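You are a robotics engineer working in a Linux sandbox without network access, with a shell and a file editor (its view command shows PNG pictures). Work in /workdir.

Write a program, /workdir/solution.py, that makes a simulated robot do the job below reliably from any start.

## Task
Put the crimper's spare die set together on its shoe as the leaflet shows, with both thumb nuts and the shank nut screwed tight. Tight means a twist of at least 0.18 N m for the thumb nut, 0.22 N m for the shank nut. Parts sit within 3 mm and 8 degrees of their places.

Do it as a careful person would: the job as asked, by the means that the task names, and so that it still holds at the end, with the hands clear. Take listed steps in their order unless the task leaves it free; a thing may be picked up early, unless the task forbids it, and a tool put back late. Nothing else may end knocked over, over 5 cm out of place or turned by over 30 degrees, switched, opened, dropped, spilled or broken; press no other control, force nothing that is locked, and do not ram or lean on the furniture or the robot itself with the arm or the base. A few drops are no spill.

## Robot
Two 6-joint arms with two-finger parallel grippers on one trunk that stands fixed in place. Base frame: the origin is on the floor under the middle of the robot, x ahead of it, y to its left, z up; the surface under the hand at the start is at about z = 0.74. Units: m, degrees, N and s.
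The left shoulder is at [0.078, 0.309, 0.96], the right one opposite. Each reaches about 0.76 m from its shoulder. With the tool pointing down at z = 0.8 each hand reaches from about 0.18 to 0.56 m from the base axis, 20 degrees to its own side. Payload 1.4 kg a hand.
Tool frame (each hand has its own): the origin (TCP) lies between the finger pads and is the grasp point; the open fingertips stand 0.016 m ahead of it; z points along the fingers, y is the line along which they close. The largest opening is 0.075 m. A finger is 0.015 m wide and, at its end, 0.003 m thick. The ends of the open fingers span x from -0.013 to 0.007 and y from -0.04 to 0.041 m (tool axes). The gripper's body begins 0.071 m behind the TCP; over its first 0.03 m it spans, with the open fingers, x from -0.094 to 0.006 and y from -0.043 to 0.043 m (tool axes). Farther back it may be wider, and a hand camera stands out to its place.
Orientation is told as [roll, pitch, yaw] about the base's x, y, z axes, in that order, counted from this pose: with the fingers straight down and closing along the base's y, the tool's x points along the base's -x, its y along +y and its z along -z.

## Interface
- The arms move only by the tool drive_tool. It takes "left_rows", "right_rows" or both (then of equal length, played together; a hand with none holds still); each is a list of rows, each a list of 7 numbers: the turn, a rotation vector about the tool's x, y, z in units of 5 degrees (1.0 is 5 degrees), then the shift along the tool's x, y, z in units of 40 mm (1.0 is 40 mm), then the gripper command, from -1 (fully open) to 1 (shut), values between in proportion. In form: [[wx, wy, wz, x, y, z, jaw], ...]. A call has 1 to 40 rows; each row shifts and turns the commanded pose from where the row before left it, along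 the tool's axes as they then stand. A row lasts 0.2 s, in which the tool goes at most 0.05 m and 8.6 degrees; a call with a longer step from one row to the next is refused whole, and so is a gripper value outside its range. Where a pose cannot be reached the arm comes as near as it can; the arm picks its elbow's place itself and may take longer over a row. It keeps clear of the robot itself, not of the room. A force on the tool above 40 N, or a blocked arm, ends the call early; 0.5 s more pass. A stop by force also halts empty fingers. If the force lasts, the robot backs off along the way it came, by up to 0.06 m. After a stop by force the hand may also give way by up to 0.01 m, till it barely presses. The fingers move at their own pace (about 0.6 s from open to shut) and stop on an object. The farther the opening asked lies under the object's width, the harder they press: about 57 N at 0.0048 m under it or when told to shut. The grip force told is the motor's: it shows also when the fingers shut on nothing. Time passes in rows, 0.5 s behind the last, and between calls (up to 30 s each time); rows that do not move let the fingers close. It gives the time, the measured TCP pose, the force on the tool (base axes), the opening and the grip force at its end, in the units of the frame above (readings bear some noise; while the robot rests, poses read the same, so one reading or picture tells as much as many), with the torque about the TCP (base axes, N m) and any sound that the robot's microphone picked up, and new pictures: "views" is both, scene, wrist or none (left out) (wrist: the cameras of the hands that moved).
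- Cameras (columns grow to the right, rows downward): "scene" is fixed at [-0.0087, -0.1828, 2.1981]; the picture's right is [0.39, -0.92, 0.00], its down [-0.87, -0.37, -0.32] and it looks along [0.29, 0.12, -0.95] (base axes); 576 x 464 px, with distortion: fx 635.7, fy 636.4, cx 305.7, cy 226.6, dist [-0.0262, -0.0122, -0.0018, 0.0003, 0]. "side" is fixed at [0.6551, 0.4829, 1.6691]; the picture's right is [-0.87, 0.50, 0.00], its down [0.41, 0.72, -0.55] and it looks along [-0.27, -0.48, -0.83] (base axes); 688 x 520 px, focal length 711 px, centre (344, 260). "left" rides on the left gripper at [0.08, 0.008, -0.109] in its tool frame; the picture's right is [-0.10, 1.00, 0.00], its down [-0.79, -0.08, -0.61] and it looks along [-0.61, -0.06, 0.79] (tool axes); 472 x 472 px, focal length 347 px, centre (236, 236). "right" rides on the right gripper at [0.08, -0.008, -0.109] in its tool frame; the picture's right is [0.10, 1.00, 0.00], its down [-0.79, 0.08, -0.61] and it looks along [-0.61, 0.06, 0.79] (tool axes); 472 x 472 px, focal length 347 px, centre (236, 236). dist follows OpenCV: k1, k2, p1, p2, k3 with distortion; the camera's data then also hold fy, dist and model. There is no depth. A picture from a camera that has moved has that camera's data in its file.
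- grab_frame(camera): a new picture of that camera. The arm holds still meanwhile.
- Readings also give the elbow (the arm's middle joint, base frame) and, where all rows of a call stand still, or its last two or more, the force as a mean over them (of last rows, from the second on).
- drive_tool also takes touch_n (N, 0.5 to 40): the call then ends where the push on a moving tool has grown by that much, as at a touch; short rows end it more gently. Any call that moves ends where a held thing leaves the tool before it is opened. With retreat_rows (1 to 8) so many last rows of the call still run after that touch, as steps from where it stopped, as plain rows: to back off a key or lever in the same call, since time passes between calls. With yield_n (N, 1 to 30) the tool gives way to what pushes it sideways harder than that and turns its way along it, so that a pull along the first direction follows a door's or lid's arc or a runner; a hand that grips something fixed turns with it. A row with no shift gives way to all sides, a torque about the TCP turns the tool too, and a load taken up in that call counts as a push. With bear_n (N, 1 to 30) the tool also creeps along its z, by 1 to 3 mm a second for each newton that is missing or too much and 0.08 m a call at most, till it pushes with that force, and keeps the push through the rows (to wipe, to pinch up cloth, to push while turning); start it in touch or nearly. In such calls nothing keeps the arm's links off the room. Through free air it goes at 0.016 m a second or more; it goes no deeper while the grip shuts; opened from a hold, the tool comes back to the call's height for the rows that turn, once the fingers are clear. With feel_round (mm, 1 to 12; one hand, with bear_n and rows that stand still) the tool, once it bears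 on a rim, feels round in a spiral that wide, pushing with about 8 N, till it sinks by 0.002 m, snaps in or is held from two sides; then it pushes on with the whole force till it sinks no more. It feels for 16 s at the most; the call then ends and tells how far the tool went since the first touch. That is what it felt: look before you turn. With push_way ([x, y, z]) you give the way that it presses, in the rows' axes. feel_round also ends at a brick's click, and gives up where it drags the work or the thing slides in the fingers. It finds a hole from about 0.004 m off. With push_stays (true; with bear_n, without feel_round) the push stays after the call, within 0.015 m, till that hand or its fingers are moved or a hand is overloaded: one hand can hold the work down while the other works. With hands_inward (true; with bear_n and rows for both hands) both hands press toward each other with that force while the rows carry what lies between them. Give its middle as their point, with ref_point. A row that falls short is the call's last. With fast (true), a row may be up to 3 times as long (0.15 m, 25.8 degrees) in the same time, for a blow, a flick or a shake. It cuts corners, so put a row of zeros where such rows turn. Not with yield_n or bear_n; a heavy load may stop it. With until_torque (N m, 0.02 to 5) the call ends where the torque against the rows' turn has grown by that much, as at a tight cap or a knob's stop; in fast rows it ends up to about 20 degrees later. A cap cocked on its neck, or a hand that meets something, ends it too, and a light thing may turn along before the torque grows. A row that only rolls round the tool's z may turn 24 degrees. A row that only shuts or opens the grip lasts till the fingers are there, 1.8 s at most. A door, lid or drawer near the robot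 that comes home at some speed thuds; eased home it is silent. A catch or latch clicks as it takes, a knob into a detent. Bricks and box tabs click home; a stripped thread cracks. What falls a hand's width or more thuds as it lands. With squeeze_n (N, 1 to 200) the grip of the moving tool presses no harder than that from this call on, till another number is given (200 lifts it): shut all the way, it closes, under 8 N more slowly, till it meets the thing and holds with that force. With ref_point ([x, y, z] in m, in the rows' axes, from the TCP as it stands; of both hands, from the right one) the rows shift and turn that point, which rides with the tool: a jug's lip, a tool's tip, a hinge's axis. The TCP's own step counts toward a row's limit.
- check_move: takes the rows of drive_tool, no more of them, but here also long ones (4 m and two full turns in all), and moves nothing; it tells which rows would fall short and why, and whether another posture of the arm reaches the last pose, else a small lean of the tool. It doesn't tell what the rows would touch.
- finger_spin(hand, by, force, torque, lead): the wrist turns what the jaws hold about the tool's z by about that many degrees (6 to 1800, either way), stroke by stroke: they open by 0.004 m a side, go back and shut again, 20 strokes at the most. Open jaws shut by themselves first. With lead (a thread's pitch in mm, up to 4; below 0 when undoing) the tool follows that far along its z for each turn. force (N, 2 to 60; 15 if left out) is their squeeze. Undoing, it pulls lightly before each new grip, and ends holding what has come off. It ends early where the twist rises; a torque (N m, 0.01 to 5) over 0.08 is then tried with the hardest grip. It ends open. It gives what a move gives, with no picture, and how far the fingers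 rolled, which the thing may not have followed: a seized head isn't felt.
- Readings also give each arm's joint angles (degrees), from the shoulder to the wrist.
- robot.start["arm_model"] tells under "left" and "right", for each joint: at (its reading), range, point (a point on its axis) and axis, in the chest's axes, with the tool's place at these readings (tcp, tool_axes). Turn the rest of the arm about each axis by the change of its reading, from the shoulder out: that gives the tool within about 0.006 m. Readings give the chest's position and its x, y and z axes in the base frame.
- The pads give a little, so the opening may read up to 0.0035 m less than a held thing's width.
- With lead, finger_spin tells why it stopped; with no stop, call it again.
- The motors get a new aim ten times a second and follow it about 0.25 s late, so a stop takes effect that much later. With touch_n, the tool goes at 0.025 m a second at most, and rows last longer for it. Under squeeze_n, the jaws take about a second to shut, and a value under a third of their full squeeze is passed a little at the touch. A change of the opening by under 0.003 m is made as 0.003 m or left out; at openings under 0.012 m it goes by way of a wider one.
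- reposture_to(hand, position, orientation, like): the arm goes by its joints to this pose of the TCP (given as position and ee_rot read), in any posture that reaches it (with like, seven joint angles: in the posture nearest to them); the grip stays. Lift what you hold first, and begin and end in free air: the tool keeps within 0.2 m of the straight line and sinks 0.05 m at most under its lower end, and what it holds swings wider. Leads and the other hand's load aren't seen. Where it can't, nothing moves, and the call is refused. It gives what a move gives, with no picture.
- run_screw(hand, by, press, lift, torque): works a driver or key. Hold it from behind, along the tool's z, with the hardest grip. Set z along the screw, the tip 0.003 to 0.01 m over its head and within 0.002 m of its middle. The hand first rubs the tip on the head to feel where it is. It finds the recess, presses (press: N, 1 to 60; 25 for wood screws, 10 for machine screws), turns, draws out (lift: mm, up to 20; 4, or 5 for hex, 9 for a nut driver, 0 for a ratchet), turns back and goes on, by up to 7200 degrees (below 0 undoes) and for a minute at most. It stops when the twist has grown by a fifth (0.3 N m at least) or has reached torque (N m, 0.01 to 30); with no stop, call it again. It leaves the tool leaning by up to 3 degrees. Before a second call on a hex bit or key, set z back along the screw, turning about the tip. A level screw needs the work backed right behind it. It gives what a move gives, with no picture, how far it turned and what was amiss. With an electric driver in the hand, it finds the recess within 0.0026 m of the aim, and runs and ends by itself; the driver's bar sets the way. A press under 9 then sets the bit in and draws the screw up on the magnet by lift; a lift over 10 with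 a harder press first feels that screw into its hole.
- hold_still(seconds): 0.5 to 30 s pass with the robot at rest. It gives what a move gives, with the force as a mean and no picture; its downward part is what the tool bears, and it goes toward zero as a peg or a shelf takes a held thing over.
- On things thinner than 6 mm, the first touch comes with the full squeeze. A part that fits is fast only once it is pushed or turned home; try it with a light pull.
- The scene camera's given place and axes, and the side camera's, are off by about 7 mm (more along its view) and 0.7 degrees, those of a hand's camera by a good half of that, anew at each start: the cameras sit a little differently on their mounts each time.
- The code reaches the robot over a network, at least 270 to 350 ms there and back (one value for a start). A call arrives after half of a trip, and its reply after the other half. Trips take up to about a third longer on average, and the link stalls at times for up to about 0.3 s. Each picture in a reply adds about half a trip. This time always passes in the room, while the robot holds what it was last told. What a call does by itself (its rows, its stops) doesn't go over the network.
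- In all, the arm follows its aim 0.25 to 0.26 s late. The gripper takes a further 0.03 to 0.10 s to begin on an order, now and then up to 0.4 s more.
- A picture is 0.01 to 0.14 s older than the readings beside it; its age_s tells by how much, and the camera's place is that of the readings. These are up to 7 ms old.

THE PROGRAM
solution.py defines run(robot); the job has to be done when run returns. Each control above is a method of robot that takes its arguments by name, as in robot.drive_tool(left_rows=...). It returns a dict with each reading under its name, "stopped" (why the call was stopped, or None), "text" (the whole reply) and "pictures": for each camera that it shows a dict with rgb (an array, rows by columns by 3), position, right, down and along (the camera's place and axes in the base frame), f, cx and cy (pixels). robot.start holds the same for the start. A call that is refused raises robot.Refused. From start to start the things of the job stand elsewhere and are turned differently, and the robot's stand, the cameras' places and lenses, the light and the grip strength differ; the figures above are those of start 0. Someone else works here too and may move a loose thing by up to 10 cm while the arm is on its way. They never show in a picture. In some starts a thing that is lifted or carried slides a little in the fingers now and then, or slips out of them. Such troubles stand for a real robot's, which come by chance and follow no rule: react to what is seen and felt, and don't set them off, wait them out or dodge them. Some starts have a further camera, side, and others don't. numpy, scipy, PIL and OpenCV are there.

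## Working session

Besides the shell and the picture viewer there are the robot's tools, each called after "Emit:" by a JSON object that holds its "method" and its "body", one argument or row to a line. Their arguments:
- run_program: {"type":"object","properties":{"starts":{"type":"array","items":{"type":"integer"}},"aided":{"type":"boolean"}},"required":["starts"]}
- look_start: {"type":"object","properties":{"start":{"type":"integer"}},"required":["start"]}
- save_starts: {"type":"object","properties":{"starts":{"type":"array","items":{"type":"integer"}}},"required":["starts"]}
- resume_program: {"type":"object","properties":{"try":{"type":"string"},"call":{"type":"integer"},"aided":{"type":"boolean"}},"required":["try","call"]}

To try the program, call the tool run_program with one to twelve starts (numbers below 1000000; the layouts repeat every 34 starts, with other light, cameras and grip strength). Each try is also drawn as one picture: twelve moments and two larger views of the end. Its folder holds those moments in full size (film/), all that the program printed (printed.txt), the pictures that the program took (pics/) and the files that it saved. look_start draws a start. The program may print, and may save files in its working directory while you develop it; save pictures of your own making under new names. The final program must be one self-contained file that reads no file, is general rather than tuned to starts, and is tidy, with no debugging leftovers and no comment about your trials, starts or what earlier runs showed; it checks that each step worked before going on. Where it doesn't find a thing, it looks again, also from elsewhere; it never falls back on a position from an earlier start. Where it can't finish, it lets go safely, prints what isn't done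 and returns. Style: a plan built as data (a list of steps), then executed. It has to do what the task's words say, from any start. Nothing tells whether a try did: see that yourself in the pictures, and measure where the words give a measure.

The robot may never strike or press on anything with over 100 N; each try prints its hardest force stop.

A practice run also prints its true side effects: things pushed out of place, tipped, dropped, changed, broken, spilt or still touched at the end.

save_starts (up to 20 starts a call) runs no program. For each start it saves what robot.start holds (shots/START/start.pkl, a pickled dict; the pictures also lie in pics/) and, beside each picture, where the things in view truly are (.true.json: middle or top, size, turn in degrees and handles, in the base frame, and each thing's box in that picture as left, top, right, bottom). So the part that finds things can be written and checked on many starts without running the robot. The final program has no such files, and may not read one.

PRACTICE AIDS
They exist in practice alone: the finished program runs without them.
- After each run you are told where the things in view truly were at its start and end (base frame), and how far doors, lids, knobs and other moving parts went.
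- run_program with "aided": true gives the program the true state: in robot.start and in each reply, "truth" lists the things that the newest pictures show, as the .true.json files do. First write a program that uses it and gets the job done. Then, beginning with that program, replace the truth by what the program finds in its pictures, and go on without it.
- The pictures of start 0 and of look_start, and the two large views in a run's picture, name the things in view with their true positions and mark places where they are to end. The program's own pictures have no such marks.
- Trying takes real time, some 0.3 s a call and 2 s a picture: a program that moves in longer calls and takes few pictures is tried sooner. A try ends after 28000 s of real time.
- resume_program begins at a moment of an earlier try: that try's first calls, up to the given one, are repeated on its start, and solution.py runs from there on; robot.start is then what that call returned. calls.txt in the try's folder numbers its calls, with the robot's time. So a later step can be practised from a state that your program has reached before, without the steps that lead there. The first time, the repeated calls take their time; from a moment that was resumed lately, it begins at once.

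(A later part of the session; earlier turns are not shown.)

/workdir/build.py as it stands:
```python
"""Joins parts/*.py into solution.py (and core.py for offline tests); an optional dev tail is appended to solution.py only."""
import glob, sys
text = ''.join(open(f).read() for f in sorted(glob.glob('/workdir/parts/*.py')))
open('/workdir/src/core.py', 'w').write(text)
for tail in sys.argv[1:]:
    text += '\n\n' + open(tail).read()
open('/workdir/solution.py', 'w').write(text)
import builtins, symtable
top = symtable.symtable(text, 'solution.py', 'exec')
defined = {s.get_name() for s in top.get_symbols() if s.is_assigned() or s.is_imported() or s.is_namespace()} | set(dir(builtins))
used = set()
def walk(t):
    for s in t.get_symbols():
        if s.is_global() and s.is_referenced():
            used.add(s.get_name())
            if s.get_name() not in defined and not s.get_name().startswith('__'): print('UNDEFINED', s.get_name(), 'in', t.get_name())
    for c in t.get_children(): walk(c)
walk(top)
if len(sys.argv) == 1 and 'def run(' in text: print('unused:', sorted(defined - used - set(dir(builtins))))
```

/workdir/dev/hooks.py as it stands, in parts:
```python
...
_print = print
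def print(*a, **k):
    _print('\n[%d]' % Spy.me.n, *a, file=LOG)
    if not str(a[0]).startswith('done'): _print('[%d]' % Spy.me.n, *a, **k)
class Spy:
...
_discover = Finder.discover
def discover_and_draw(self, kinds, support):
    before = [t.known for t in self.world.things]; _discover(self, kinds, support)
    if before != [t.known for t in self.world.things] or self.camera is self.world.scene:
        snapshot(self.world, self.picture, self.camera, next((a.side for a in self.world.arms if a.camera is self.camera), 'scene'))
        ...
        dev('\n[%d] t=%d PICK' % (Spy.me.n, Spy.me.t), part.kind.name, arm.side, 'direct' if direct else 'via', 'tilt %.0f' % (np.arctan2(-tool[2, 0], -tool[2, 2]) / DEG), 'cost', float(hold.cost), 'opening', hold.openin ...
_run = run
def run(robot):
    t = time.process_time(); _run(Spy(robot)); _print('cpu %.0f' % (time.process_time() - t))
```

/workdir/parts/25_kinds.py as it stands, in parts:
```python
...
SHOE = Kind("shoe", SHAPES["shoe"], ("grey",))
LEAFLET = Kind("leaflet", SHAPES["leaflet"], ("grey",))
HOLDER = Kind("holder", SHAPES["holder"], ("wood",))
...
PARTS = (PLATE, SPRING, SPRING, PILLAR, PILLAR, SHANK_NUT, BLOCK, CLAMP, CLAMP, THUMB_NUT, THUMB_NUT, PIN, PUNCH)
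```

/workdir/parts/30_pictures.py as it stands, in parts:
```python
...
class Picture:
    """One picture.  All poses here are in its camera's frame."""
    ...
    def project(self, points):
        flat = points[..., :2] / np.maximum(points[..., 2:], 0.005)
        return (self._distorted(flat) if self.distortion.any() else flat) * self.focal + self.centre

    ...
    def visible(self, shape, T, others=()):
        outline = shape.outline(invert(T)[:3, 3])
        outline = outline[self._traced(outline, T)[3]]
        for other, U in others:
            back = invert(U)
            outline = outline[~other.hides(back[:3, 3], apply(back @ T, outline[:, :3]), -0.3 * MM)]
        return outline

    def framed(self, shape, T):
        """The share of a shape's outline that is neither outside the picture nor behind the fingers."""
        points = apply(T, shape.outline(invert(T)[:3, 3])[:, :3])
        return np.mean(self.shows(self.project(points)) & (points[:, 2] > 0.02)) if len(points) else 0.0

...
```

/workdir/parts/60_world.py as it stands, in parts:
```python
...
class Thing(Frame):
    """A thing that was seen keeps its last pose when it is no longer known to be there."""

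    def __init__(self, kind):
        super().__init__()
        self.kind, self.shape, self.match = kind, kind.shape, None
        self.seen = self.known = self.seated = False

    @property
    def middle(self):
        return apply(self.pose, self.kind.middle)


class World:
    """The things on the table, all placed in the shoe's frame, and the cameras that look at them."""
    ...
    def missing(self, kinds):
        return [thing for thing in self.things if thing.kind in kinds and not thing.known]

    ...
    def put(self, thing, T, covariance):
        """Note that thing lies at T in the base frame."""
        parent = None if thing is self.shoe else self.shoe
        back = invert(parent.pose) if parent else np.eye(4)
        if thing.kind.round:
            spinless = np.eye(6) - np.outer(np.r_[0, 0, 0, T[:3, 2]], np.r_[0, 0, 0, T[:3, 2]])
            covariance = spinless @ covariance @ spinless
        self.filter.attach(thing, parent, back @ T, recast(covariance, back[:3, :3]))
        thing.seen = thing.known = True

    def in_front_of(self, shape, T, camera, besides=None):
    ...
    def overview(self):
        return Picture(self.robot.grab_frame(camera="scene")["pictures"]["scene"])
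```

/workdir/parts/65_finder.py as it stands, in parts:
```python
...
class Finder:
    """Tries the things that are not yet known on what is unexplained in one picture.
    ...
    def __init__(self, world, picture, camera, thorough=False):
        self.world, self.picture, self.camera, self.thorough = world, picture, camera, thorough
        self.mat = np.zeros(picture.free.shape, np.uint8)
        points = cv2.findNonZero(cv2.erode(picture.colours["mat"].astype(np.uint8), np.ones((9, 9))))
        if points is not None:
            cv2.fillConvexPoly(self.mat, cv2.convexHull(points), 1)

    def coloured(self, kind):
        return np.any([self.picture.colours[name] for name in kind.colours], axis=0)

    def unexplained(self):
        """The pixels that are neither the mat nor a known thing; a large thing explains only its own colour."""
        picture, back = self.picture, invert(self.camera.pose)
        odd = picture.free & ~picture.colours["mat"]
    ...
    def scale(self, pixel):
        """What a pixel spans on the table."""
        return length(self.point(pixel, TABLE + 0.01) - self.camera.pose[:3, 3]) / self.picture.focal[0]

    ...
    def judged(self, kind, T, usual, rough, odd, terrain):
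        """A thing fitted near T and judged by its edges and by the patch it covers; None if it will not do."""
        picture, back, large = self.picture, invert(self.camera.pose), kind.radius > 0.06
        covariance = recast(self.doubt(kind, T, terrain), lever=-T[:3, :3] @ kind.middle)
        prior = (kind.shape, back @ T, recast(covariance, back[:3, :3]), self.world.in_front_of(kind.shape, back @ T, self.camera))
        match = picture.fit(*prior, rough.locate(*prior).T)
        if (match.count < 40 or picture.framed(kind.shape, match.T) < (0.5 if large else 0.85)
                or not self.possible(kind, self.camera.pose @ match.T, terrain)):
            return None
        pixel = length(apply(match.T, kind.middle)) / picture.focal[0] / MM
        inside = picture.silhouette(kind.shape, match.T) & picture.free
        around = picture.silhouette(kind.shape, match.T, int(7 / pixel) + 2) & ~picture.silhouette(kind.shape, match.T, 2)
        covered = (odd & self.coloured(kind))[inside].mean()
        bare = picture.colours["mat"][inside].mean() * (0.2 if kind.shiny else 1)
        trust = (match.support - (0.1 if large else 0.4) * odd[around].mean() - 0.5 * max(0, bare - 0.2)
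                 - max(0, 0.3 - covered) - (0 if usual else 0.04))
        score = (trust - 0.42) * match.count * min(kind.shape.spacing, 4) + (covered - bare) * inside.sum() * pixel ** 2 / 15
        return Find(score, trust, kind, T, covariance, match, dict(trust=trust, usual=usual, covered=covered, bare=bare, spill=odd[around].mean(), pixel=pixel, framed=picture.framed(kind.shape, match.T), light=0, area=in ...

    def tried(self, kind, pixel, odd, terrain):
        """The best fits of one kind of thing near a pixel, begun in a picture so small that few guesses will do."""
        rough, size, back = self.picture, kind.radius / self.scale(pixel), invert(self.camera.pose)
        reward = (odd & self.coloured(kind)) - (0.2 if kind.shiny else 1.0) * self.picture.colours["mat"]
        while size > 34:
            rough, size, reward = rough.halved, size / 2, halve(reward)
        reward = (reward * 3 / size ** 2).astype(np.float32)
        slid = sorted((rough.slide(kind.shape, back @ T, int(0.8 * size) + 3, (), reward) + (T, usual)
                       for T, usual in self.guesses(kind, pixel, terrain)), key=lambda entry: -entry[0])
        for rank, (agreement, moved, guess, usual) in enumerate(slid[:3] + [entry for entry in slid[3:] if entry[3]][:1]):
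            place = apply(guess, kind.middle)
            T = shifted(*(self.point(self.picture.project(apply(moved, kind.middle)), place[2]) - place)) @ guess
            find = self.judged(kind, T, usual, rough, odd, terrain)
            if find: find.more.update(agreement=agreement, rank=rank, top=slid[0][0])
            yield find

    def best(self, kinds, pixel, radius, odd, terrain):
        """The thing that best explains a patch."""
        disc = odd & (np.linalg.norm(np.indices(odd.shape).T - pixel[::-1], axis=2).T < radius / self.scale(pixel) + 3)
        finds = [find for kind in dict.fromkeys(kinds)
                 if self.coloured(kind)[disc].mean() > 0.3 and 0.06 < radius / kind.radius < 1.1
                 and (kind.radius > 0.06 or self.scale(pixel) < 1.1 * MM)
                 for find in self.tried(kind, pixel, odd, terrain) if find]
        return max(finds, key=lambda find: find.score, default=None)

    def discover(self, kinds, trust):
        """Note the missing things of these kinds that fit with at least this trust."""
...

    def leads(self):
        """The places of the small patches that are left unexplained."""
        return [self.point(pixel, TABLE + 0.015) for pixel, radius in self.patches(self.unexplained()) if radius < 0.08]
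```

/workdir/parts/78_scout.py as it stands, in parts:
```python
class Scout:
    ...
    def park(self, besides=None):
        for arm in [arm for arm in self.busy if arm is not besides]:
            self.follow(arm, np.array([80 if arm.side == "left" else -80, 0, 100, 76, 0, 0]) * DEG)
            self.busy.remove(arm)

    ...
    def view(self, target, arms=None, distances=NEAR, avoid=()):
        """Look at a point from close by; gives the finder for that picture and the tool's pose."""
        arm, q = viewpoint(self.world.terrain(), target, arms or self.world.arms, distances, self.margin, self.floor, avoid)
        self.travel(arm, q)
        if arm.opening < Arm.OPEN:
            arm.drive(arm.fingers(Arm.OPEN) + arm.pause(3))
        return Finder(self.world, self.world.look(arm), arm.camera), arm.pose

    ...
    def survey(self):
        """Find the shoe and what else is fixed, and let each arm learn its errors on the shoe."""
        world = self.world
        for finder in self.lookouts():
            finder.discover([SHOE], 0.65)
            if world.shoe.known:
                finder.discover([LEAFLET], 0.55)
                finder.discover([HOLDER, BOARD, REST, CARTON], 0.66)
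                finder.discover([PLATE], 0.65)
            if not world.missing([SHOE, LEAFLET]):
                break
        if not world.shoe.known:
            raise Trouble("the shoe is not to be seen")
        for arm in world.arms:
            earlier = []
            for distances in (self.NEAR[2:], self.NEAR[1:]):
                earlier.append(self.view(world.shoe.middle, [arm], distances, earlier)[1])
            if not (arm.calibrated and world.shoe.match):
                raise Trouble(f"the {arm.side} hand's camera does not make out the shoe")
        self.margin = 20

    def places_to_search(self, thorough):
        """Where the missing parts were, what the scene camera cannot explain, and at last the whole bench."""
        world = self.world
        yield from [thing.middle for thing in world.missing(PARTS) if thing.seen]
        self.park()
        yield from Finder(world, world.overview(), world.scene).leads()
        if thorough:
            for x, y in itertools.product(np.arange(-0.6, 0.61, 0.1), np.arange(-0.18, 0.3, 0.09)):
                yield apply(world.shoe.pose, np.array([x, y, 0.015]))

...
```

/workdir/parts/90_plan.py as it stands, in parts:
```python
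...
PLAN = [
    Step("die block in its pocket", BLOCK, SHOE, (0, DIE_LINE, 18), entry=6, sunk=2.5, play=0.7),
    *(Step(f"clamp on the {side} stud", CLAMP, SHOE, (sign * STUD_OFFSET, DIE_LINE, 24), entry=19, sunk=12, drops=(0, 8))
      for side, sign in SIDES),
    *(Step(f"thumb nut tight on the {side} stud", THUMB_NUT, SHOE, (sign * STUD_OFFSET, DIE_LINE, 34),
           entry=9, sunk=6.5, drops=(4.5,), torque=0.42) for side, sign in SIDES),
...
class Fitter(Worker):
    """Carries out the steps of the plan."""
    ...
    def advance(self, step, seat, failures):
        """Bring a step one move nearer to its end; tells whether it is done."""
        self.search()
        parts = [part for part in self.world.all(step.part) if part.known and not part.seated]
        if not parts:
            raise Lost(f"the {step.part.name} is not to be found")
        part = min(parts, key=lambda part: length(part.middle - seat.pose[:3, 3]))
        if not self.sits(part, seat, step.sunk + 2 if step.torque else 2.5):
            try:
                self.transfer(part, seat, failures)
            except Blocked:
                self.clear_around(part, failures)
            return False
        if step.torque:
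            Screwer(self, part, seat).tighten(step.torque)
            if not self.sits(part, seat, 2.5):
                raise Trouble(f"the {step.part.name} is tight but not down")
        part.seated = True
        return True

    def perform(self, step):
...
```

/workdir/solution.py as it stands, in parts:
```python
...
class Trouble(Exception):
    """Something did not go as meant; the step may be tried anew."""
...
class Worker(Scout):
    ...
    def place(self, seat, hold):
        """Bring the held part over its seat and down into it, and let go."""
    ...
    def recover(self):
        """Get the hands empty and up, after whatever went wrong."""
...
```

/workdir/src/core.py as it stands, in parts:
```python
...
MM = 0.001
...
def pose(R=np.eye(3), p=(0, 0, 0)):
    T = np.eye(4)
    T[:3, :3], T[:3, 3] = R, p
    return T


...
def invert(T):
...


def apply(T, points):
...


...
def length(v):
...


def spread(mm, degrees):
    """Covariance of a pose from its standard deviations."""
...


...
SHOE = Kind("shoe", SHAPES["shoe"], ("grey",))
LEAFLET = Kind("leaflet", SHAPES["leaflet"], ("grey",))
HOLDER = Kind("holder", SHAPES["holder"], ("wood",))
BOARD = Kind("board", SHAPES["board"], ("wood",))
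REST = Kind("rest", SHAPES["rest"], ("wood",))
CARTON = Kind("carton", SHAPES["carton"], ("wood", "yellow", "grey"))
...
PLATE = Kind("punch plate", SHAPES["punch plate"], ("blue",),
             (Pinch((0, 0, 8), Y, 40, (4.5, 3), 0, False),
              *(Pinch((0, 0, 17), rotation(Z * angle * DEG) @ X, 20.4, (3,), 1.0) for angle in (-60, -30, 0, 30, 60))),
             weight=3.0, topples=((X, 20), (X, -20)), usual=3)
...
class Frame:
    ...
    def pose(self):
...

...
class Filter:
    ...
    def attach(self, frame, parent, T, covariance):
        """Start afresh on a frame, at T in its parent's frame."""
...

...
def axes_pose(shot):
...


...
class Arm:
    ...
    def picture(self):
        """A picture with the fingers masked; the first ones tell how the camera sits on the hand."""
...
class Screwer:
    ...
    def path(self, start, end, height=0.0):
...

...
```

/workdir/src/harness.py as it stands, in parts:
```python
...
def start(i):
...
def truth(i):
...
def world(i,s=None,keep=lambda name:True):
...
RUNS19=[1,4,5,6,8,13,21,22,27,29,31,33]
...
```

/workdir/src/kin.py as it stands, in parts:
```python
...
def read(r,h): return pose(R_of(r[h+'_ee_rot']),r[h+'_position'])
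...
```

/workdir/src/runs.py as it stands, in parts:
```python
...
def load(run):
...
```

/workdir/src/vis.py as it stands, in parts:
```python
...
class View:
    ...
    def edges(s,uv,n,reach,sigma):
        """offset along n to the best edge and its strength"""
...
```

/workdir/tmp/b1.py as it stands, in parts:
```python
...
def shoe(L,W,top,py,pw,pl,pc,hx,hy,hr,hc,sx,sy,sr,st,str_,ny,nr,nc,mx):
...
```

View /workdir/tmp/m.png

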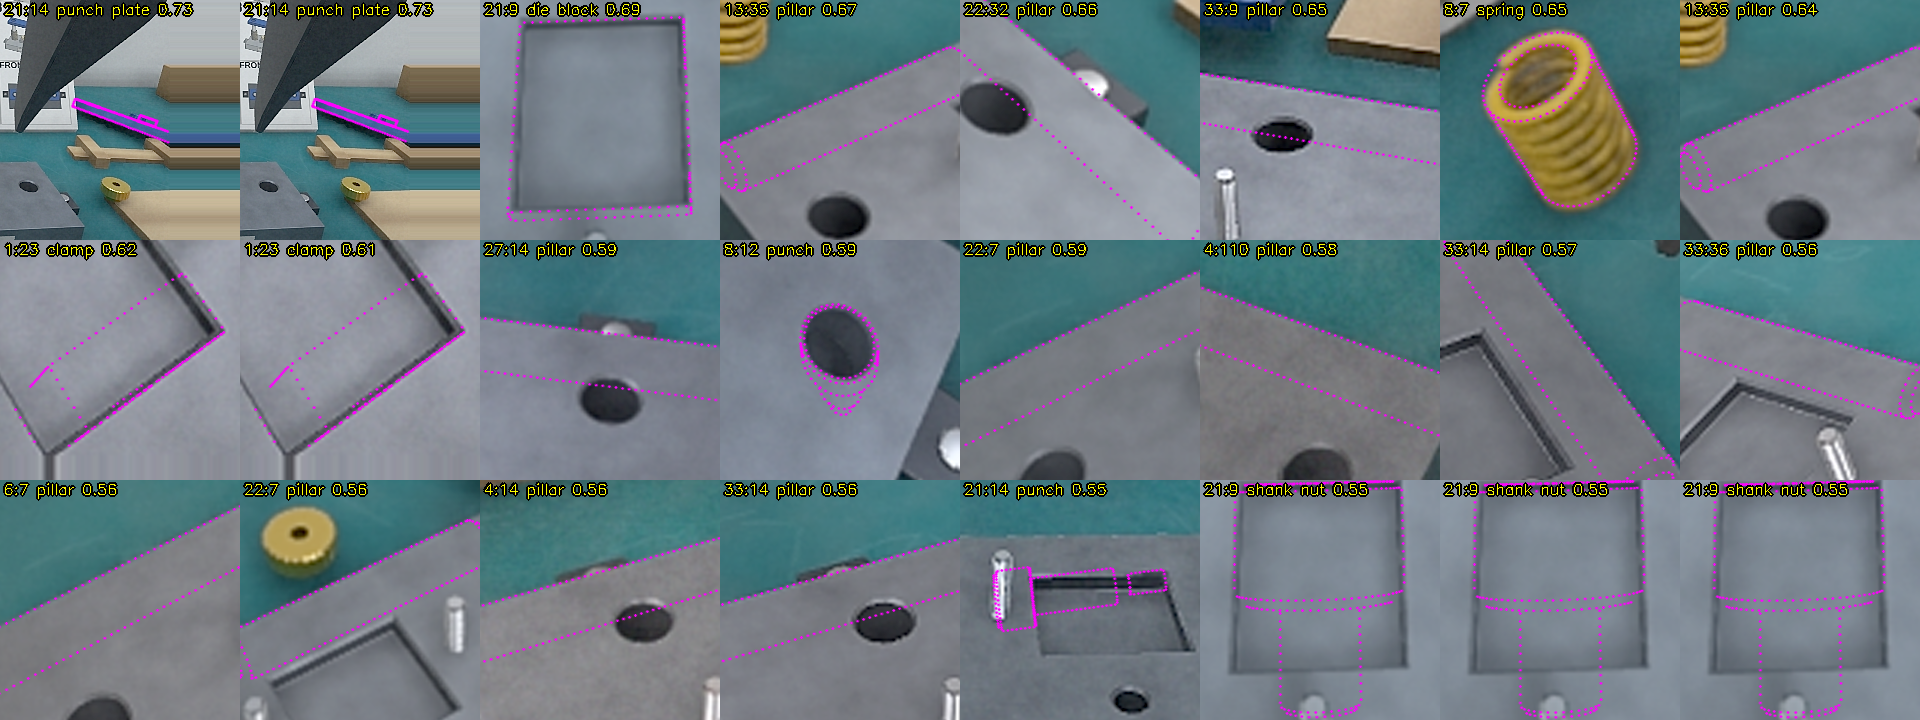

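```bash
cd /workdir && python - <<'EOF'
p='parts/30_pictures.py'; s=open(p).read()
s=s.replace('''    def framed(self, shape, T):''','''    def drawn(self, shape, T):
        """The pixels along a shape's edges."""
        outline, mask = self.visible(shape, T), np.zeros(self.free.shape, np.uint8)
        ends = outline[:, None, :3] + outline[:, None, 3:6] * [[-0.5], [0.5]] * shape.spacing * MM
        cv2.polylines(mask, list(np.round(self.project(apply(T, ends))).astype(np.int32)), False, 1, 3)
        return mask > 0

    def framed(self, shape, T):''')
open(p,'w').write(s)
p='parts/65_finder.py'; s=open(p).read()
s=s.replace('''            cv2.fillConvexPoly(self.mat, cv2.convexHull(points), 1)

''','''            cv2.fillConvexPoly(self.mat, cv2.convexHull(points), 1)

    @cached_property
    def taken(self):
        """The pixels along the shoe's edges, which are no sign of a part."""
        return self.picture.drawn(SHOE.shape, invert(self.camera.pose) @ self.world.shoe.pose)

''')
s=s.replace('''        trust = (match.support - (0.1 if large else 0.4) * odd[around].mean() - 0.5 * max(0, bare - 0.2)
                 - max(0, 0.3 - covered) - (0 if usual else 0.04))
''','''        borrowed = 0 if large else self.taken[picture.drawn(kind.shape, match.T)].mean()
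        trust = (match.support - (0.1 if large else 0.4) * odd[around].mean() - 0.5 * max(0, bare - 0.2)
                 - max(0, 0.3 - covered) - 0.6 * max(0, borrowed - 0.1) - (0 if usual else 0.04))
''')
s=s.replace("light=0,","light=borrowed,")
s=s.replace("enumerate(slid[:3] + [entry for entry in slid[3:] if entry[3]][:1])","enumerate(slid[:2] + [entry for entry in slid[2:] if entry[3]][:1])")
open(p,'w').write(s)
EOF
python build.py dev/hooks.py
cat > tmp/d11.py <<'EOF'
import os; os.environ['OMP_NUM_THREADS']=os.environ['OPENBLAS_NUM_THREADS']='1'
import sys; sys.path.insert(0,'/workdir/src')
from harness import *
cv2.setNumThreads(1)
from multiprocessing import Pool
def job(a):
    run,i,n=a
    if run: s=runs.load('%s_%d'%(run,i))[n]; p=runs.picture(s)
    else: p=Picture(start(i)['pictures']['scene'])
    w=world(i)
    if run: w.filter.attach(w.scene,None,axes_pose(json.load(open(s['file'][:-4]+'.json'))),spread(9,.7))
    f=Finder(w,p,w.scene); log=[]; core.dev_find=lambda fi,find,thing,trust: log.append((find.kind.name,find.trust,apply(fi.camera.pose@find.match.T,find.kind.middle),bool(thing)))
    t=time.time(); f.discover([SHOE],.55)
    if w.shoe.known:
        for kinds in([LEAFLET],[HOLDER,BOARD,CARTON],[PLATE],[REST]): f.discover(kinds,.5)
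    tr=truth(i); out=[]
    for name,trust,mid,th in log:
        ts=[x for x in tr if x['name']==name]; ok=not ts or length((mid-ts[0]['centre'])[:2])<.04
        if trust>.42 or ok and ts and name not in('leaflet',): out.append('%s%s %.2f'%('' if ok else '!!',name.split()[-1][:4],trust))
    return '%s %d %.0fs '%(run,i,time.time()-t)+' '.join(dict.fromkeys(out))+' MISSING '+','.join(t.kind.name for t in w.things[:7] if not t.known)
if __name__=='__main__':
    jobs=[('019',i,5) for i in RUNS19]
    with Pool(2) as P:
        for r in P.map(job,jobs,1): print(r)
EOF
python tmp/d11.py
```

```text
019 1 7s shoe 0.79 leaf 0.66 boar 0.92 hold 0.89 boar 0.63 cart 0.42 plat 0.87 rest 0.89 MISSING carton
019 4 4s shoe 0.75 leaf 0.70 boar 0.84 hold 0.86 cart 0.51 plat 0.84 rest 0.73 MISSING 
019 5 4s shoe 0.84 leaf 0.73 boar 0.90 hold 0.83 cart 0.74 plat 0.81 rest 0.78 MISSING 
019 6 4s shoe 0.74 leaf 0.63 boar 0.83 hold 0.74 cart 0.68 plat 0.68 rest 0.67 MISSING 
019 8 4s shoe 0.84 leaf 0.71 boar 0.79 hold 0.85 cart 0.69 plat 0.87 rest 0.80 MISSING 
019 13 4s shoe 0.82 leaf 0.60 boar 0.83 hold 0.71 cart 0.79 plat 0.82 rest 0.87 MISSING 
019 21 4s shoe 0.73 leaf 0.56 boar 0.76 hold 0.64 cart 0.79 plat 0.72 rest 0.84 MISSING 
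019 22 5s shoe 0.75 leaf 0.61 boar 0.93 hold 0.72 plat 0.82 MISSING rest,carton
019 27 4s shoe 0.70 leaf 0.63 boar 0.87 cart 0.72 hold 0.84 plat 0.82 rest 0.79 MISSING 
019 29 7s shoe 0.70 leaf 0.52 boar 0.92 hold 0.68 boar 0.62 plat 0.79 rest 0.81 MISSING carton
019 31 4s shoe 0.76 leaf 0.60 boar 0.96 cart 0.71 hold 0.85 plat 0.78 rest 0.78 MISSING 
019 33 5s shoe 0.71 leaf 0.49 boar 0.79 cart 0.59 hold 0.84 plat 0.64 rest 0.59 MISSING leaflet
```

```bash
cd /workdir && python - <<'EOF'
p='parts/65_finder.py'; s=open(p).read()
s=s.replace("0.06 < radius / kind.radius < 1.1\n                 and (kind.radius > 0.06 or self.scale(pixel) < 1.1 * MM)","(0.1 if kind.large else 0.06) < radius / kind.radius < 1.1\n                 and (kind.large or self.scale(pixel) < 1.1 * MM)")
s=s.replace("picture, back, large = self.picture, invert(self.camera.pose), kind.radius > 0.06","picture, back, large = self.picture, invert(self.camera.pose), kind.large")
s=s.replace('''    def leads(self):''','''    def discover_large(self):
        for kinds, trust in (((HOLDER, BOARD, CARTON), 0.7), ((HOLDER, BOARD, CARTON), 0.55), ((PLATE,), 0.6), ((REST,), 0.57)):
            self.discover([thing.kind for thing in self.world.missing(kinds)], trust)

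    def leads(self):''')
open(p,'w').write(s)
p='parts/25_kinds.py'; s=open(p).read()
s=s.replace('''    @cached_property
    def rests(self):''','''    @property
    def large(self):
        return self.radius > 0.06

    @cached_property
    def rests(self):''')
s=s.replace('SHAPES["leaflet"], ("grey",))','SHAPES["leaflet"], ("grey", "wood"))')
open(p,'w').write(s)
p='parts/60_world.py'; s=open(p).read()
s=s.replace("self.seen = self.known = self.seated = False","self.seen = self.known = self.seated = self.given_up = False")
s=s.replace("        thing.seen = thing.known = True\n","        thing.seen, thing.known, thing.given_up = True, True, False\n")
open(p,'w').write(s)
p='parts/78_scout.py'; s=open(p).read()
s=s.replace('''            finder.discover([SHOE], 0.65)
            if world.shoe.known:
                finder.discover([LEAFLET], 0.55)
                finder.discover([HOLDER, BOARD, REST, CARTON], 0.66)
                finder.discover([PLATE], 0.65)
''','''            finder.discover([SHOE], 0.6)
            if world.shoe.known:
                finder.discover([LEAFLET], 0.45)
                finder.discover_large()
''')
s=s.replace('''            for distances in (self.NEAR[2:], self.NEAR[1:]):
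                earlier.append(self.view(world.shoe.middle, [arm], distances, earlier)[1])
            if not (arm.calibrated and world.shoe.match):
                raise Trouble''','''            while len(earlier) < 2 or len(earlier) < 5 and not (arm.calibrated and world.shoe.match):
                earlier.append(self.view(world.shoe.middle, [arm], self.NEAR[1 if earlier else 2:], earlier)[1])
            if not (arm.calibrated and world.shoe.match):
                raise Trouble''')
a=s.index("    def places_to_search(")
s=s[:a]+'''    def places_to_search(self, effort):
        """Where the missing parts were, what the scene camera cannot explain, and at last the whole bench."""
        world = self.world
        yield from [thing.middle for thing in world.missing(PARTS) if thing.seen]
        self.park()
        leads = Finder(world, world.overview(), world.scene, effort > 0).leads()
        yield from sorted(leads, key=lambda place: place[1])
        if effort > 1:
            for x, y in itertools.product(np.arange(-0.6, 0.61, 0.12), np.arange(-0.15, 0.3, 0.1)):
                yield apply(world.shoe.pose, np.array([x, y, 0.015]))

    def explained(self, place):
        return any(np.linalg.norm((apply(thing.pose, thing.shape.points) - place)[:, :2], axis=1).min() < 5 * MM
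                   for thing in self.world.things if thing.known and thing.kind in (REST, *PARTS))

    def search(self, needed):
        """Look about until every part is known, from new sides and less strictly in each round.

        A part that cannot be found is not looked for again until its kind is needed.
        """
        world, earlier = self.world, []

        def sought():
            return [part for part in world.missing(PARTS) if part.kind is needed or not part.given_up]

        for effort, trust in enumerate((0.6, 0.55, 0.51)):
            looked, places = [], self.places_to_search(effort)
            while sought() and (place := next(places, None)) is not None:
                if effort == 0 and self.explained(place) or any(length(place - other) < 0.03 for other in looked):
                    continue
                looked.append(place)
                try:
                    finder, tool = self.view(place, avoid=[T for where, T in earlier if length(where - place) < 0.05])
                except Trouble:
                    continue
                earlier.append((place, tool))
                finder.thorough = effort > 0 or any(part.seen for part in sought())
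                finder.discover_large()
                finder.discover(PARTS, trust)
        for part in sought():
            part.given_up = True

    def inspect(self, part):
        """Make sure of a part from close by; one that fits poorly is forgotten, to be found afresh."""
        earlier = []
        while part.known and len(earlier) < 3:
            earlier.append(self.view(part.middle, avoid=earlier)[1])
            if part.match and part.match.support > 0.62 - 0.04 * len(earlier):
                return
        part.known = False
        raise Trouble(f"the {part.kind.name} is not where it was")
'''
open(p,'w').write(s)
p='parts/90_plan.py'; s=open(p).read()
s=s.replace("        self.search()\n","        self.search(step.part)\n")
a=s.index("def run(robot):")
s=s[:a]+'''def run(robot):
    fitter, left = Fitter(robot), list(PLAN)
    try:
        fitter.survey()
        while left:
            fitter.perform(left[0])
            print("done:", left.pop(0).task)
    except (Trouble, robot.Refused) as error:
        print(f"Stopped, because {error}.  Not done: {'; '.join(step.task for step in left)}.")
    try:
        fitter.recover()
        fitter.park()
    except (Trouble, robot.Refused) as error:
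        print(f"The hands could not be put away, because {error}.")
'''
open(p,'w').write(s)
p='dev/hooks.py'; s=open(p).read()
s=s.replace("def discover_and_draw(self, kinds, support):","def discover_and_draw(self, kinds, support):")
s=s.replace("if before != [t.known for t in self.world.things] or self.camera is self.world.scene:","if before != [t.known for t in self.world.things]:")
s=s.replace("t = time.process_time(); _run(Spy(robot)); _print('cpu %.0f' % (time.process_time() - t))","""import cProfile; t = time.process_time(); pr = cProfile.Profile() if PROFILE else None
    if pr: pr.enable()
    _run(Spy(robot)); _print('cpu %.0f' % (time.process_time() - t))
    if pr: pr.dump_stats('prof')""")
s=s.replace("_run = run\n","_run = run\nPROFILE = False\ncv2.setNumThreads(1)\n")
open(p,'w').write(s)
EOF
sed -i 's/PROFILE = False/PROFILE = True/' dev/hooks.py; python build.py dev/hooks.py; head -12 solution.py; python - <<'EOF'
import numpy; numpy.show_config() if 0 else None
import os; print({k:v for k,v in os.environ.items() if 'THREAD' in k})
EOF
```

```text
"""Put the crimper's die set together on its shoe.

The hand cameras measure every part by fitting its edges.  One Kalman filter holds those
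measurements together with the errors of the arms' readings.  A planner picks hands and grips
(setting a part down in between where it has to be turned over or passed on), and each step of
PLAN is checked in a picture before the next begins.
"""
import heapq
import itertools
from dataclasses import dataclass, field
from functools import cached_property

{}
```

Emit:
{"method": "run_program", "body": {
  "starts": [0,29]
}}

```text
start 0: the program ran to its end; ended at 2060 s after 806 calls; force stops 0; side effects: none; picture: runs/020_start0/film.png
truly, at the start (base frame, m): die block middle [0.33, -0.025, 0.751], turned -141.0 degrees; die clamp middle [0.293, -0.155, 0.745], turned 105.0 degrees; guide pillar middle [0.374, 0.202, 0.794], turned -85.0 degrees; die spring middle [0.651, 0.165, 0.762], turned 100.0 degrees; die clamp middle [0.252, -0.231, 0.745], turned -107.0 degrees; guide pillar middle [0.381, 0.112, 0.794], turned -85.0 degrees; die spring middle [0.455, 0.068, 0.762], turned 119.0 degrees; strip stop pin middle [0.434, 0.267, 0.753], turned 73.0 degrees; punch plate middle [0.528, -0.388, 0.763], turned 100.0 degrees; curling punch middle [0.255, -0.007, 0.763], turned -169.0 degrees; thumb nut middle [0.351, -0.1, 0.747], turned -93.0 degrees; thumb nut middle [0.386, -0.542, 0.747], turned 0.0 degrees; shank nut middle [0.254, -0.439, 0.757], turned -132.0 degrees; die parts board middle [0.372, -0.345, 0.744], turned -90.0 degrees; pin holder middle [0.338, 0.154, 0.754], turned -85.0 degrees; plate rest middle [0.529, -0.329, 0.747], turned -86.0 degrees
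truly, at the end (base frame, m): die block middle [0.437, -0.08, 0.769], turned -90.0 degrees; die clamp middle [0.438, -0.048, 0.769], turned 89.0 degrees; guide pillar middle [0.437, -0.156, 0.789], turned 143.0 degrees; die spring middle [0.651, 0.165, 0.762], turned 100.0 degrees; die clamp middle [0.438, -0.111, 0.769], turned -90.0 degrees; guide pillar middle [0.437, -0.004, 0.789], turned -109.0 degrees; die spring middle [0.438, -0.004, 0.786], turned 59.0 degrees; strip stop pin middle [0.4, -0.08, 0.764], turned -76.0 degrees; punch plate middle [0.528, -0.388, 0.763], turned 100.0 degrees; curling punch middle [0.255, -0.007, 0.763], turned -169.0 degrees; thumb nut middle [0.437, -0.049, 0.781], turned -42.0 degrees; thumb nut middle [0.437, -0.111, 0.781], turned 108.0 degrees; shank nut middle [0.254, -0.439, 0.757], turned -132.0 degrees; die parts board middle [0.372, -0.345, 0.744], turned -90.0 degrees
[58] die block in its pocket: the right arm stopped: stopped in row 5 (right hand): the held thing left the tool; the commanded pose is now the measured one
[112] clamp on the left stud: the left arm stopped: stopped in row 5 (left hand): the held thing left the tool; the commanded pose is now the measured one
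[500] thumb nut tight on the right stud: the thumb nut does not come tight
[673] spring over the right pillar: the spring is not where it was
[684] spring over the right pillar: the spring is not where it was
[695] spring over the right pillar: the spring is not where it was
[709] spring over the right pillar: the spring is not where it was
[720] spring over the right pillar: the spring is not where it was
[731] spring over the right pillar: the spring is not where it was
[745] spring over the right pillar: the spring is not where it was
[756] spring over the right pillar: the spring is not where it was
[770] spring over the right pillar: the spring is not where it was
[781] spring over the right pillar: the spring is not where it was
[792] spring over the right pillar: the spring is not where it was
[803] spring over the right pillar: the spring is not where it was
[803] Stopped, because the spring is not where it was.  Not done: spring over the right pillar; punch plate on the pillars; punch through the boss; shank nut tight on the boss.
cpu 245

start 29: the program ran to its end; ended at 3474 s after 1341 calls; force stops 1, the hardest at 40 N; side effects: none; picture: runs/020_start29/film.png
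truly, at the start (base frame, m): die block middle [0.342, -0.045, 0.751], turned -156.0 degrees; die clamp middle [0.429, -0.217, 0.753], turned -79.0 degrees; guide pillar middle [0.395, 0.278, 0.794], turned -97.0 degrees; die spring middle [0.475, 0.401, 0.762], turned -138.0 degrees; die clamp middle [0.262, -0.365, 0.745], turned -132.0 degrees; guide pillar middle [0.384, 0.189, 0.794], turned -97.0 degrees; die spring middle [0.487, 0.229, 0.762], turned 52.0 degrees; strip stop pin middle [0.625, 0.287, 0.753], turned -139.0 degrees; punch plate middle [0.276, -0.028, 0.75], turned -92.0 degrees; curling punch middle [0.338, 0.103, 0.763], turned 145.0 degrees; thumb nut middle [0.351, 0.057, 0.747], turned -9.0 degrees; thumb nut middle [0.535, 0.017, 0.747], turned -5.0 degrees; shank nut middle [0.272, -0.158, 0.757], turned 87.0 degrees; pin holder middle [0.35, 0.238, 0.754], turned -97.0 degrees; die parts board middle [0.372, -0.245, 0.744], turned -90.0 degrees; plate rest middle [0.517, -0.245, 0.747], turned -90.0 degrees
truly, at the end (base frame, m): die block middle [0.437, 0.02, 0.769], turned -90.0 degrees; die clamp middle [0.437, 0.052, 0.769], turned -90.0 degrees; guide pillar middle [0.436, -0.055, 0.79], turned -56.0 degrees; die spring middle [0.436, -0.056, 0.786], turned 164.0 degrees; die clamp middle [0.437, -0.011, 0.769], turned -89.0 degrees; guide pillar middle [0.438, 0.097, 0.79], turned -123.0 degrees; die spring middle [0.438, 0.097, 0.786], turned -8.0 degrees; strip stop pin middle [0.4, 0.02, 0.764], turned -116.0 degrees; punch plate middle [0.437, 0.021, 0.819], turned -91.0 degrees; curling punch middle [0.437, 0.021, 0.815], turned 134.0 degrees; thumb nut middle [0.437, 0.051, 0.781], turned -2.0 degrees; thumb nut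 middle [0.437, -0.011, 0.781], turned -68.0 degrees; shank nut middle [0.437, 0.021, 0.843], turned -174.0 degrees
[76] clamp on the left stud: the right arm stopped: stopped in row 5 (right hand): the held thing left the tool; the commanded pose is now the measured one
[406] thumb nut tight on the left stud: the thumb nut does not come tight
[616] thumb nut tight on the left stud: the left arm stopped: stopped in row 2 (left hand): the force on the tool passed its limit at 40 N (the readings are from after the stop); the commanded pose is now the measured one
[807] thumb nut tight on the right stud: the left arm stopped: stopped in row 2 (left hand): the held thing left the tool; the commanded pose is now the measured one
[946] thumb nut tight on the right stud: the left arm stopped: out of reach
[1141] spring over the right pillar: the left arm does not reach
cpu 250
```

View /workdir/runs/020_start29/film.png

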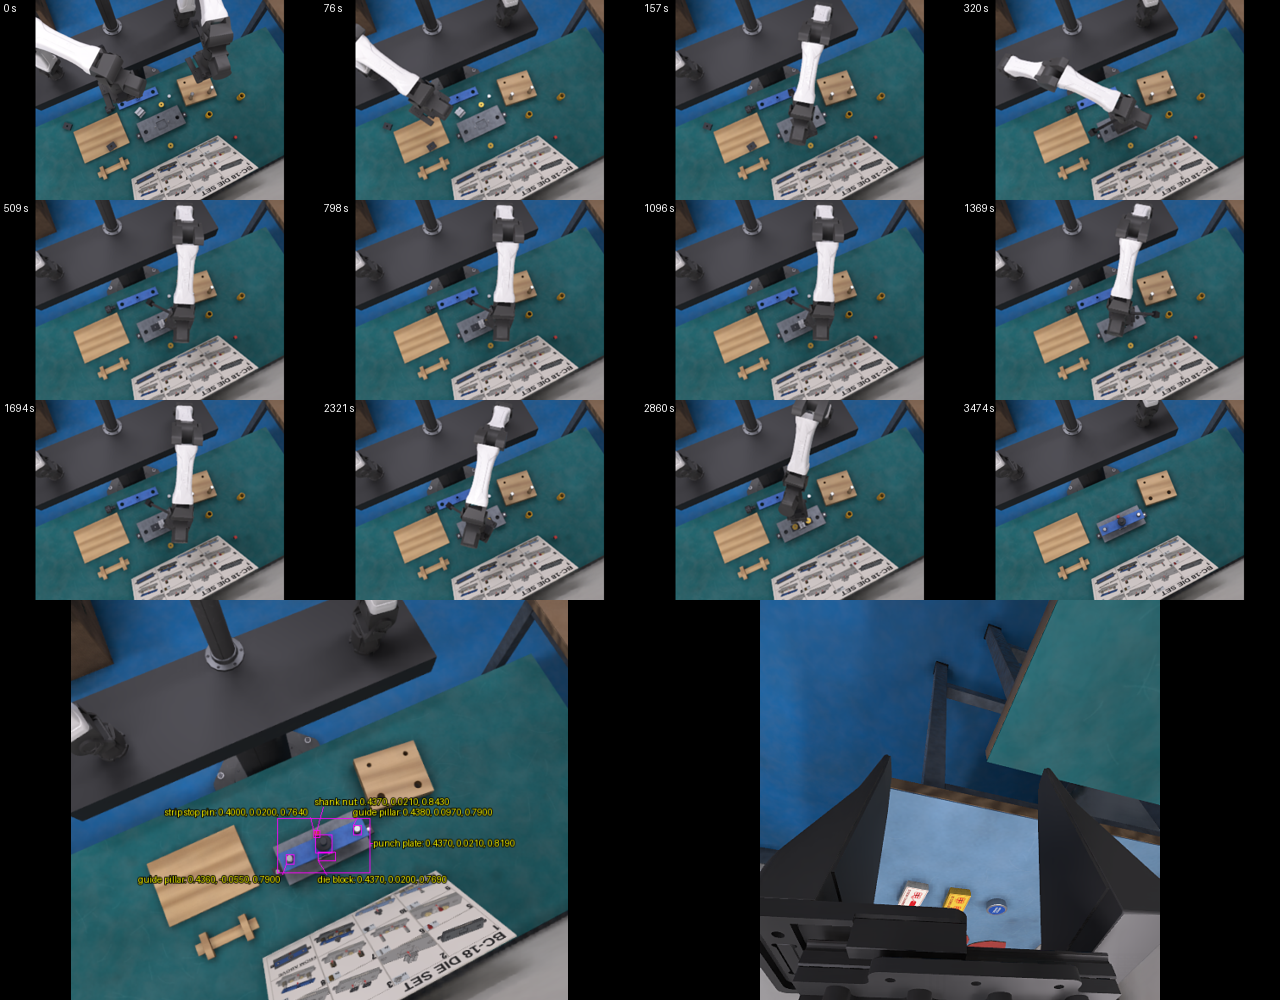

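```bash
cd /workdir
grep -v '^z \|^$' runs/020_start29/dev.txt | cut -c1-330 | head -60
```

```text
[5] FOUND shoe 0.70/0.70 at [0.428, 0.009, 0.762] tilt 0 
[5] FOUND leaflet 0.52/0.56 at [0.685, 0.011, 0.872] tilt 0 
[5] FOUND board 0.92/0.92 at [0.373, -0.253, 0.744] tilt 0 
[5] weak  holder 0.68/0.68 at [0.352, 0.231, 0.754] tilt 0 
[5] FOUND holder 0.67/0.67 at [0.352, 0.231, 0.754] tilt 0 
[5] FOUND punch plate 0.80/0.80 at [0.279, -0.036, 0.754] tilt 3 
[5] FOUND rest 0.81/0.81 at [0.518, -0.254, 0.747] tilt 0 
[18] FOUND clamp 0.81/0.81 at [0.261, -0.369, 0.745] tilt 0 
[18] FOUND clamp 0.73/0.74 at [0.431, -0.222, 0.752] tilt 1 
[20] FOUND shank nut 0.63/0.64 at [0.272, -0.161, 0.758] tilt 92 
[20] FOUND die block 0.71/0.71 at [0.344, -0.049, 0.751] tilt 0 
[22] FOUND thumb nut 0.73/0.73 at [0.538, 0.009, 0.747] tilt 0 
[24] FOUND thumb nut 0.68/0.68 at [0.355, 0.053, 0.747] tilt 0 
[24] FOUND punch 0.66/0.66 at [0.343, 0.099, 0.764] tilt 0 
[27] FOUND pillar 0.80/0.81 at [0.404, 0.273, 0.794] tilt 0 
[27] FOUND pillar 0.77/0.78 at [0.392, 0.183, 0.794] tilt 0 
[29] FOUND spring 0.74/0.74 at [0.495, 0.222, 0.762] tilt 0 
[31] FOUND stop pin 0.72/0.72 at [0.633, 0.279, 0.753] tilt 0 
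[35] FOUND spring 0.78/0.78 at [0.486, 0.395, 0.761] tilt 0 sits 115.1 -18.5 66.0; 
[37] t=131 PICK die block left direct tilt 10 cost 0.7 opening 42.0; 
[48] place direct cost 0.8 drop 0 width 23.5 slid [-1.6  0.3  1.6 -0.7 -0.8 -0. ]; over [ 0.7  0.6  5.6  0.1 -0.2 -0.1]; in 0 -1.5; sits 0.4 -0.9 0.4; 
[63] done: die block in its pocket
sits 268.7 -16.0 11.4; 
[66] t=180 PICK clamp right direct tilt 20 cost 2.0 opening 46.0; 
   !! call 76 drive_tool stopped in row 5 (right hand): the held thing left the tool; the commanded pose is now the {}
[76] clamp on the left stud: the right arm stopped: stopped in row 5 (right hand): the held thing left the tool; the commanded pose is now the measured one
[82] FOUND clamp 0.72/0.74 at [0.427, -0.224, 0.75] tilt 1 sits 269.6 -18.5 14.7; 
[84] t=219 PICK clamp right direct tilt 20 cost 2.3 opening 46.0; 
[98] place direct cost 2.0 drop 8 width 27.2 slid [ 0.8 -0.2  1.2  0.6 -0.4  0.1]; over [ 0.9  0.5 18.5 -0.4 -0.  -0.1]; in 0 8.5; sits 0.3 0.4 0.4; 
[114] done: clamp on the left stud
sits 396.0 -24.2 41.6; 
[117] t=272 PICK clamp right direct tilt 0 cost 7.1 opening 46.0; 
[129] place direct cost 1.5 drop 0 width 27.5 slid [-0.7  0.  -0.2  0.1 -0.3 -0.1]; over [-0.5 -0.5 19.6  0.1  0.5  0.2]; in 0 11.7; in 0 5.4; in 0 -0.9; sits 0.8 -0.2 0.1; 
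[143] done: clamp on the right stud
sits 86.4 -33.9 0.5; 
[146] t=324 PICK thumb nut left direct tilt -0 cost 0.5 opening 42.6; 
[160] place direct cost 1.0 drop 4.5 width 24.1 slid [2.8 0.1 0.7 0.  0.4 0.1]; over [ 0.5  0.1 10.1 -0.9  0.5  0.4]; in 0 4.4; sits 0.6 5.0 0.5; take [ 0.5  5.5 -0.1]; 
[406] thumb nut tight on the left stud: the thumb nut does not come tight
sits 0.5 1.6 0.6; take [-7.7  7.3  6.2]; 
   !! call 616 drive_tool stopped in row 2 (left hand): the force on the tool passed its limit at 40 N (the readings {'stops so far': '1, the hardest at 40 N'}
[616] thumb nut tight on the left stud: the left arm stopped: stopped in row 2 (left hand): the force on the tool passed its limit at 40 N (the readings are from after the stop); the commanded pose is now the measured one
   !! call 617 drive_tool  {'stops so far': '1, the hardest at 40 N'}
   !! call 618 drive_tool  {'stops so far': '1, the hardest at 40 N'}
sits 0.7 0.8 0.4; 
   !! call 619 reposture_to  {'stops so far': '1, the hardest at 40 N'}
   !! call 620 drive_tool  {'stops so far': '1, the hardest at 40 N'}
   !! call 621 drive_tool  {'stops so far': '1, the hardest at 40 N'}
   !! call 623 drive_tool  {'stops so far': '1, the hardest at 40 N'}
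take [-0.5  0.8 -0.3]; 
   !! call 624 drive_tool  {'stops so far': '1, the hardest at 40 N'}
end -119.9 24.1 [-0.9 -1.1 -0.6] 3.9; 
   !! call 625 drive_tool  {'stops so far': '1, the hardest at 40 N'}
   !! call 626 drive_tool  {'stops so far': '1, the hardest at 40 N'}
   !! call 627 drive_tool  {'stops so far': '1, the hardest at 40 N'}
   !! call 628 drive_tool  {'stops so far': '1, the hardest at 40 N'}
take [0.  1.1 0.7]; 
   !! call 629 drive_tool  {'stops so far': '1, the hardest at 40 N'}
end -119.8 23.8 [-1.7 -2.6  0.6] 2.8; 
   !! call 630 drive_tool  {'stops so far': '1, the hardest at 40 N'}
   !! call 631 drive_tool  {'stops so far': '1, the hardest at 40 N'}
```

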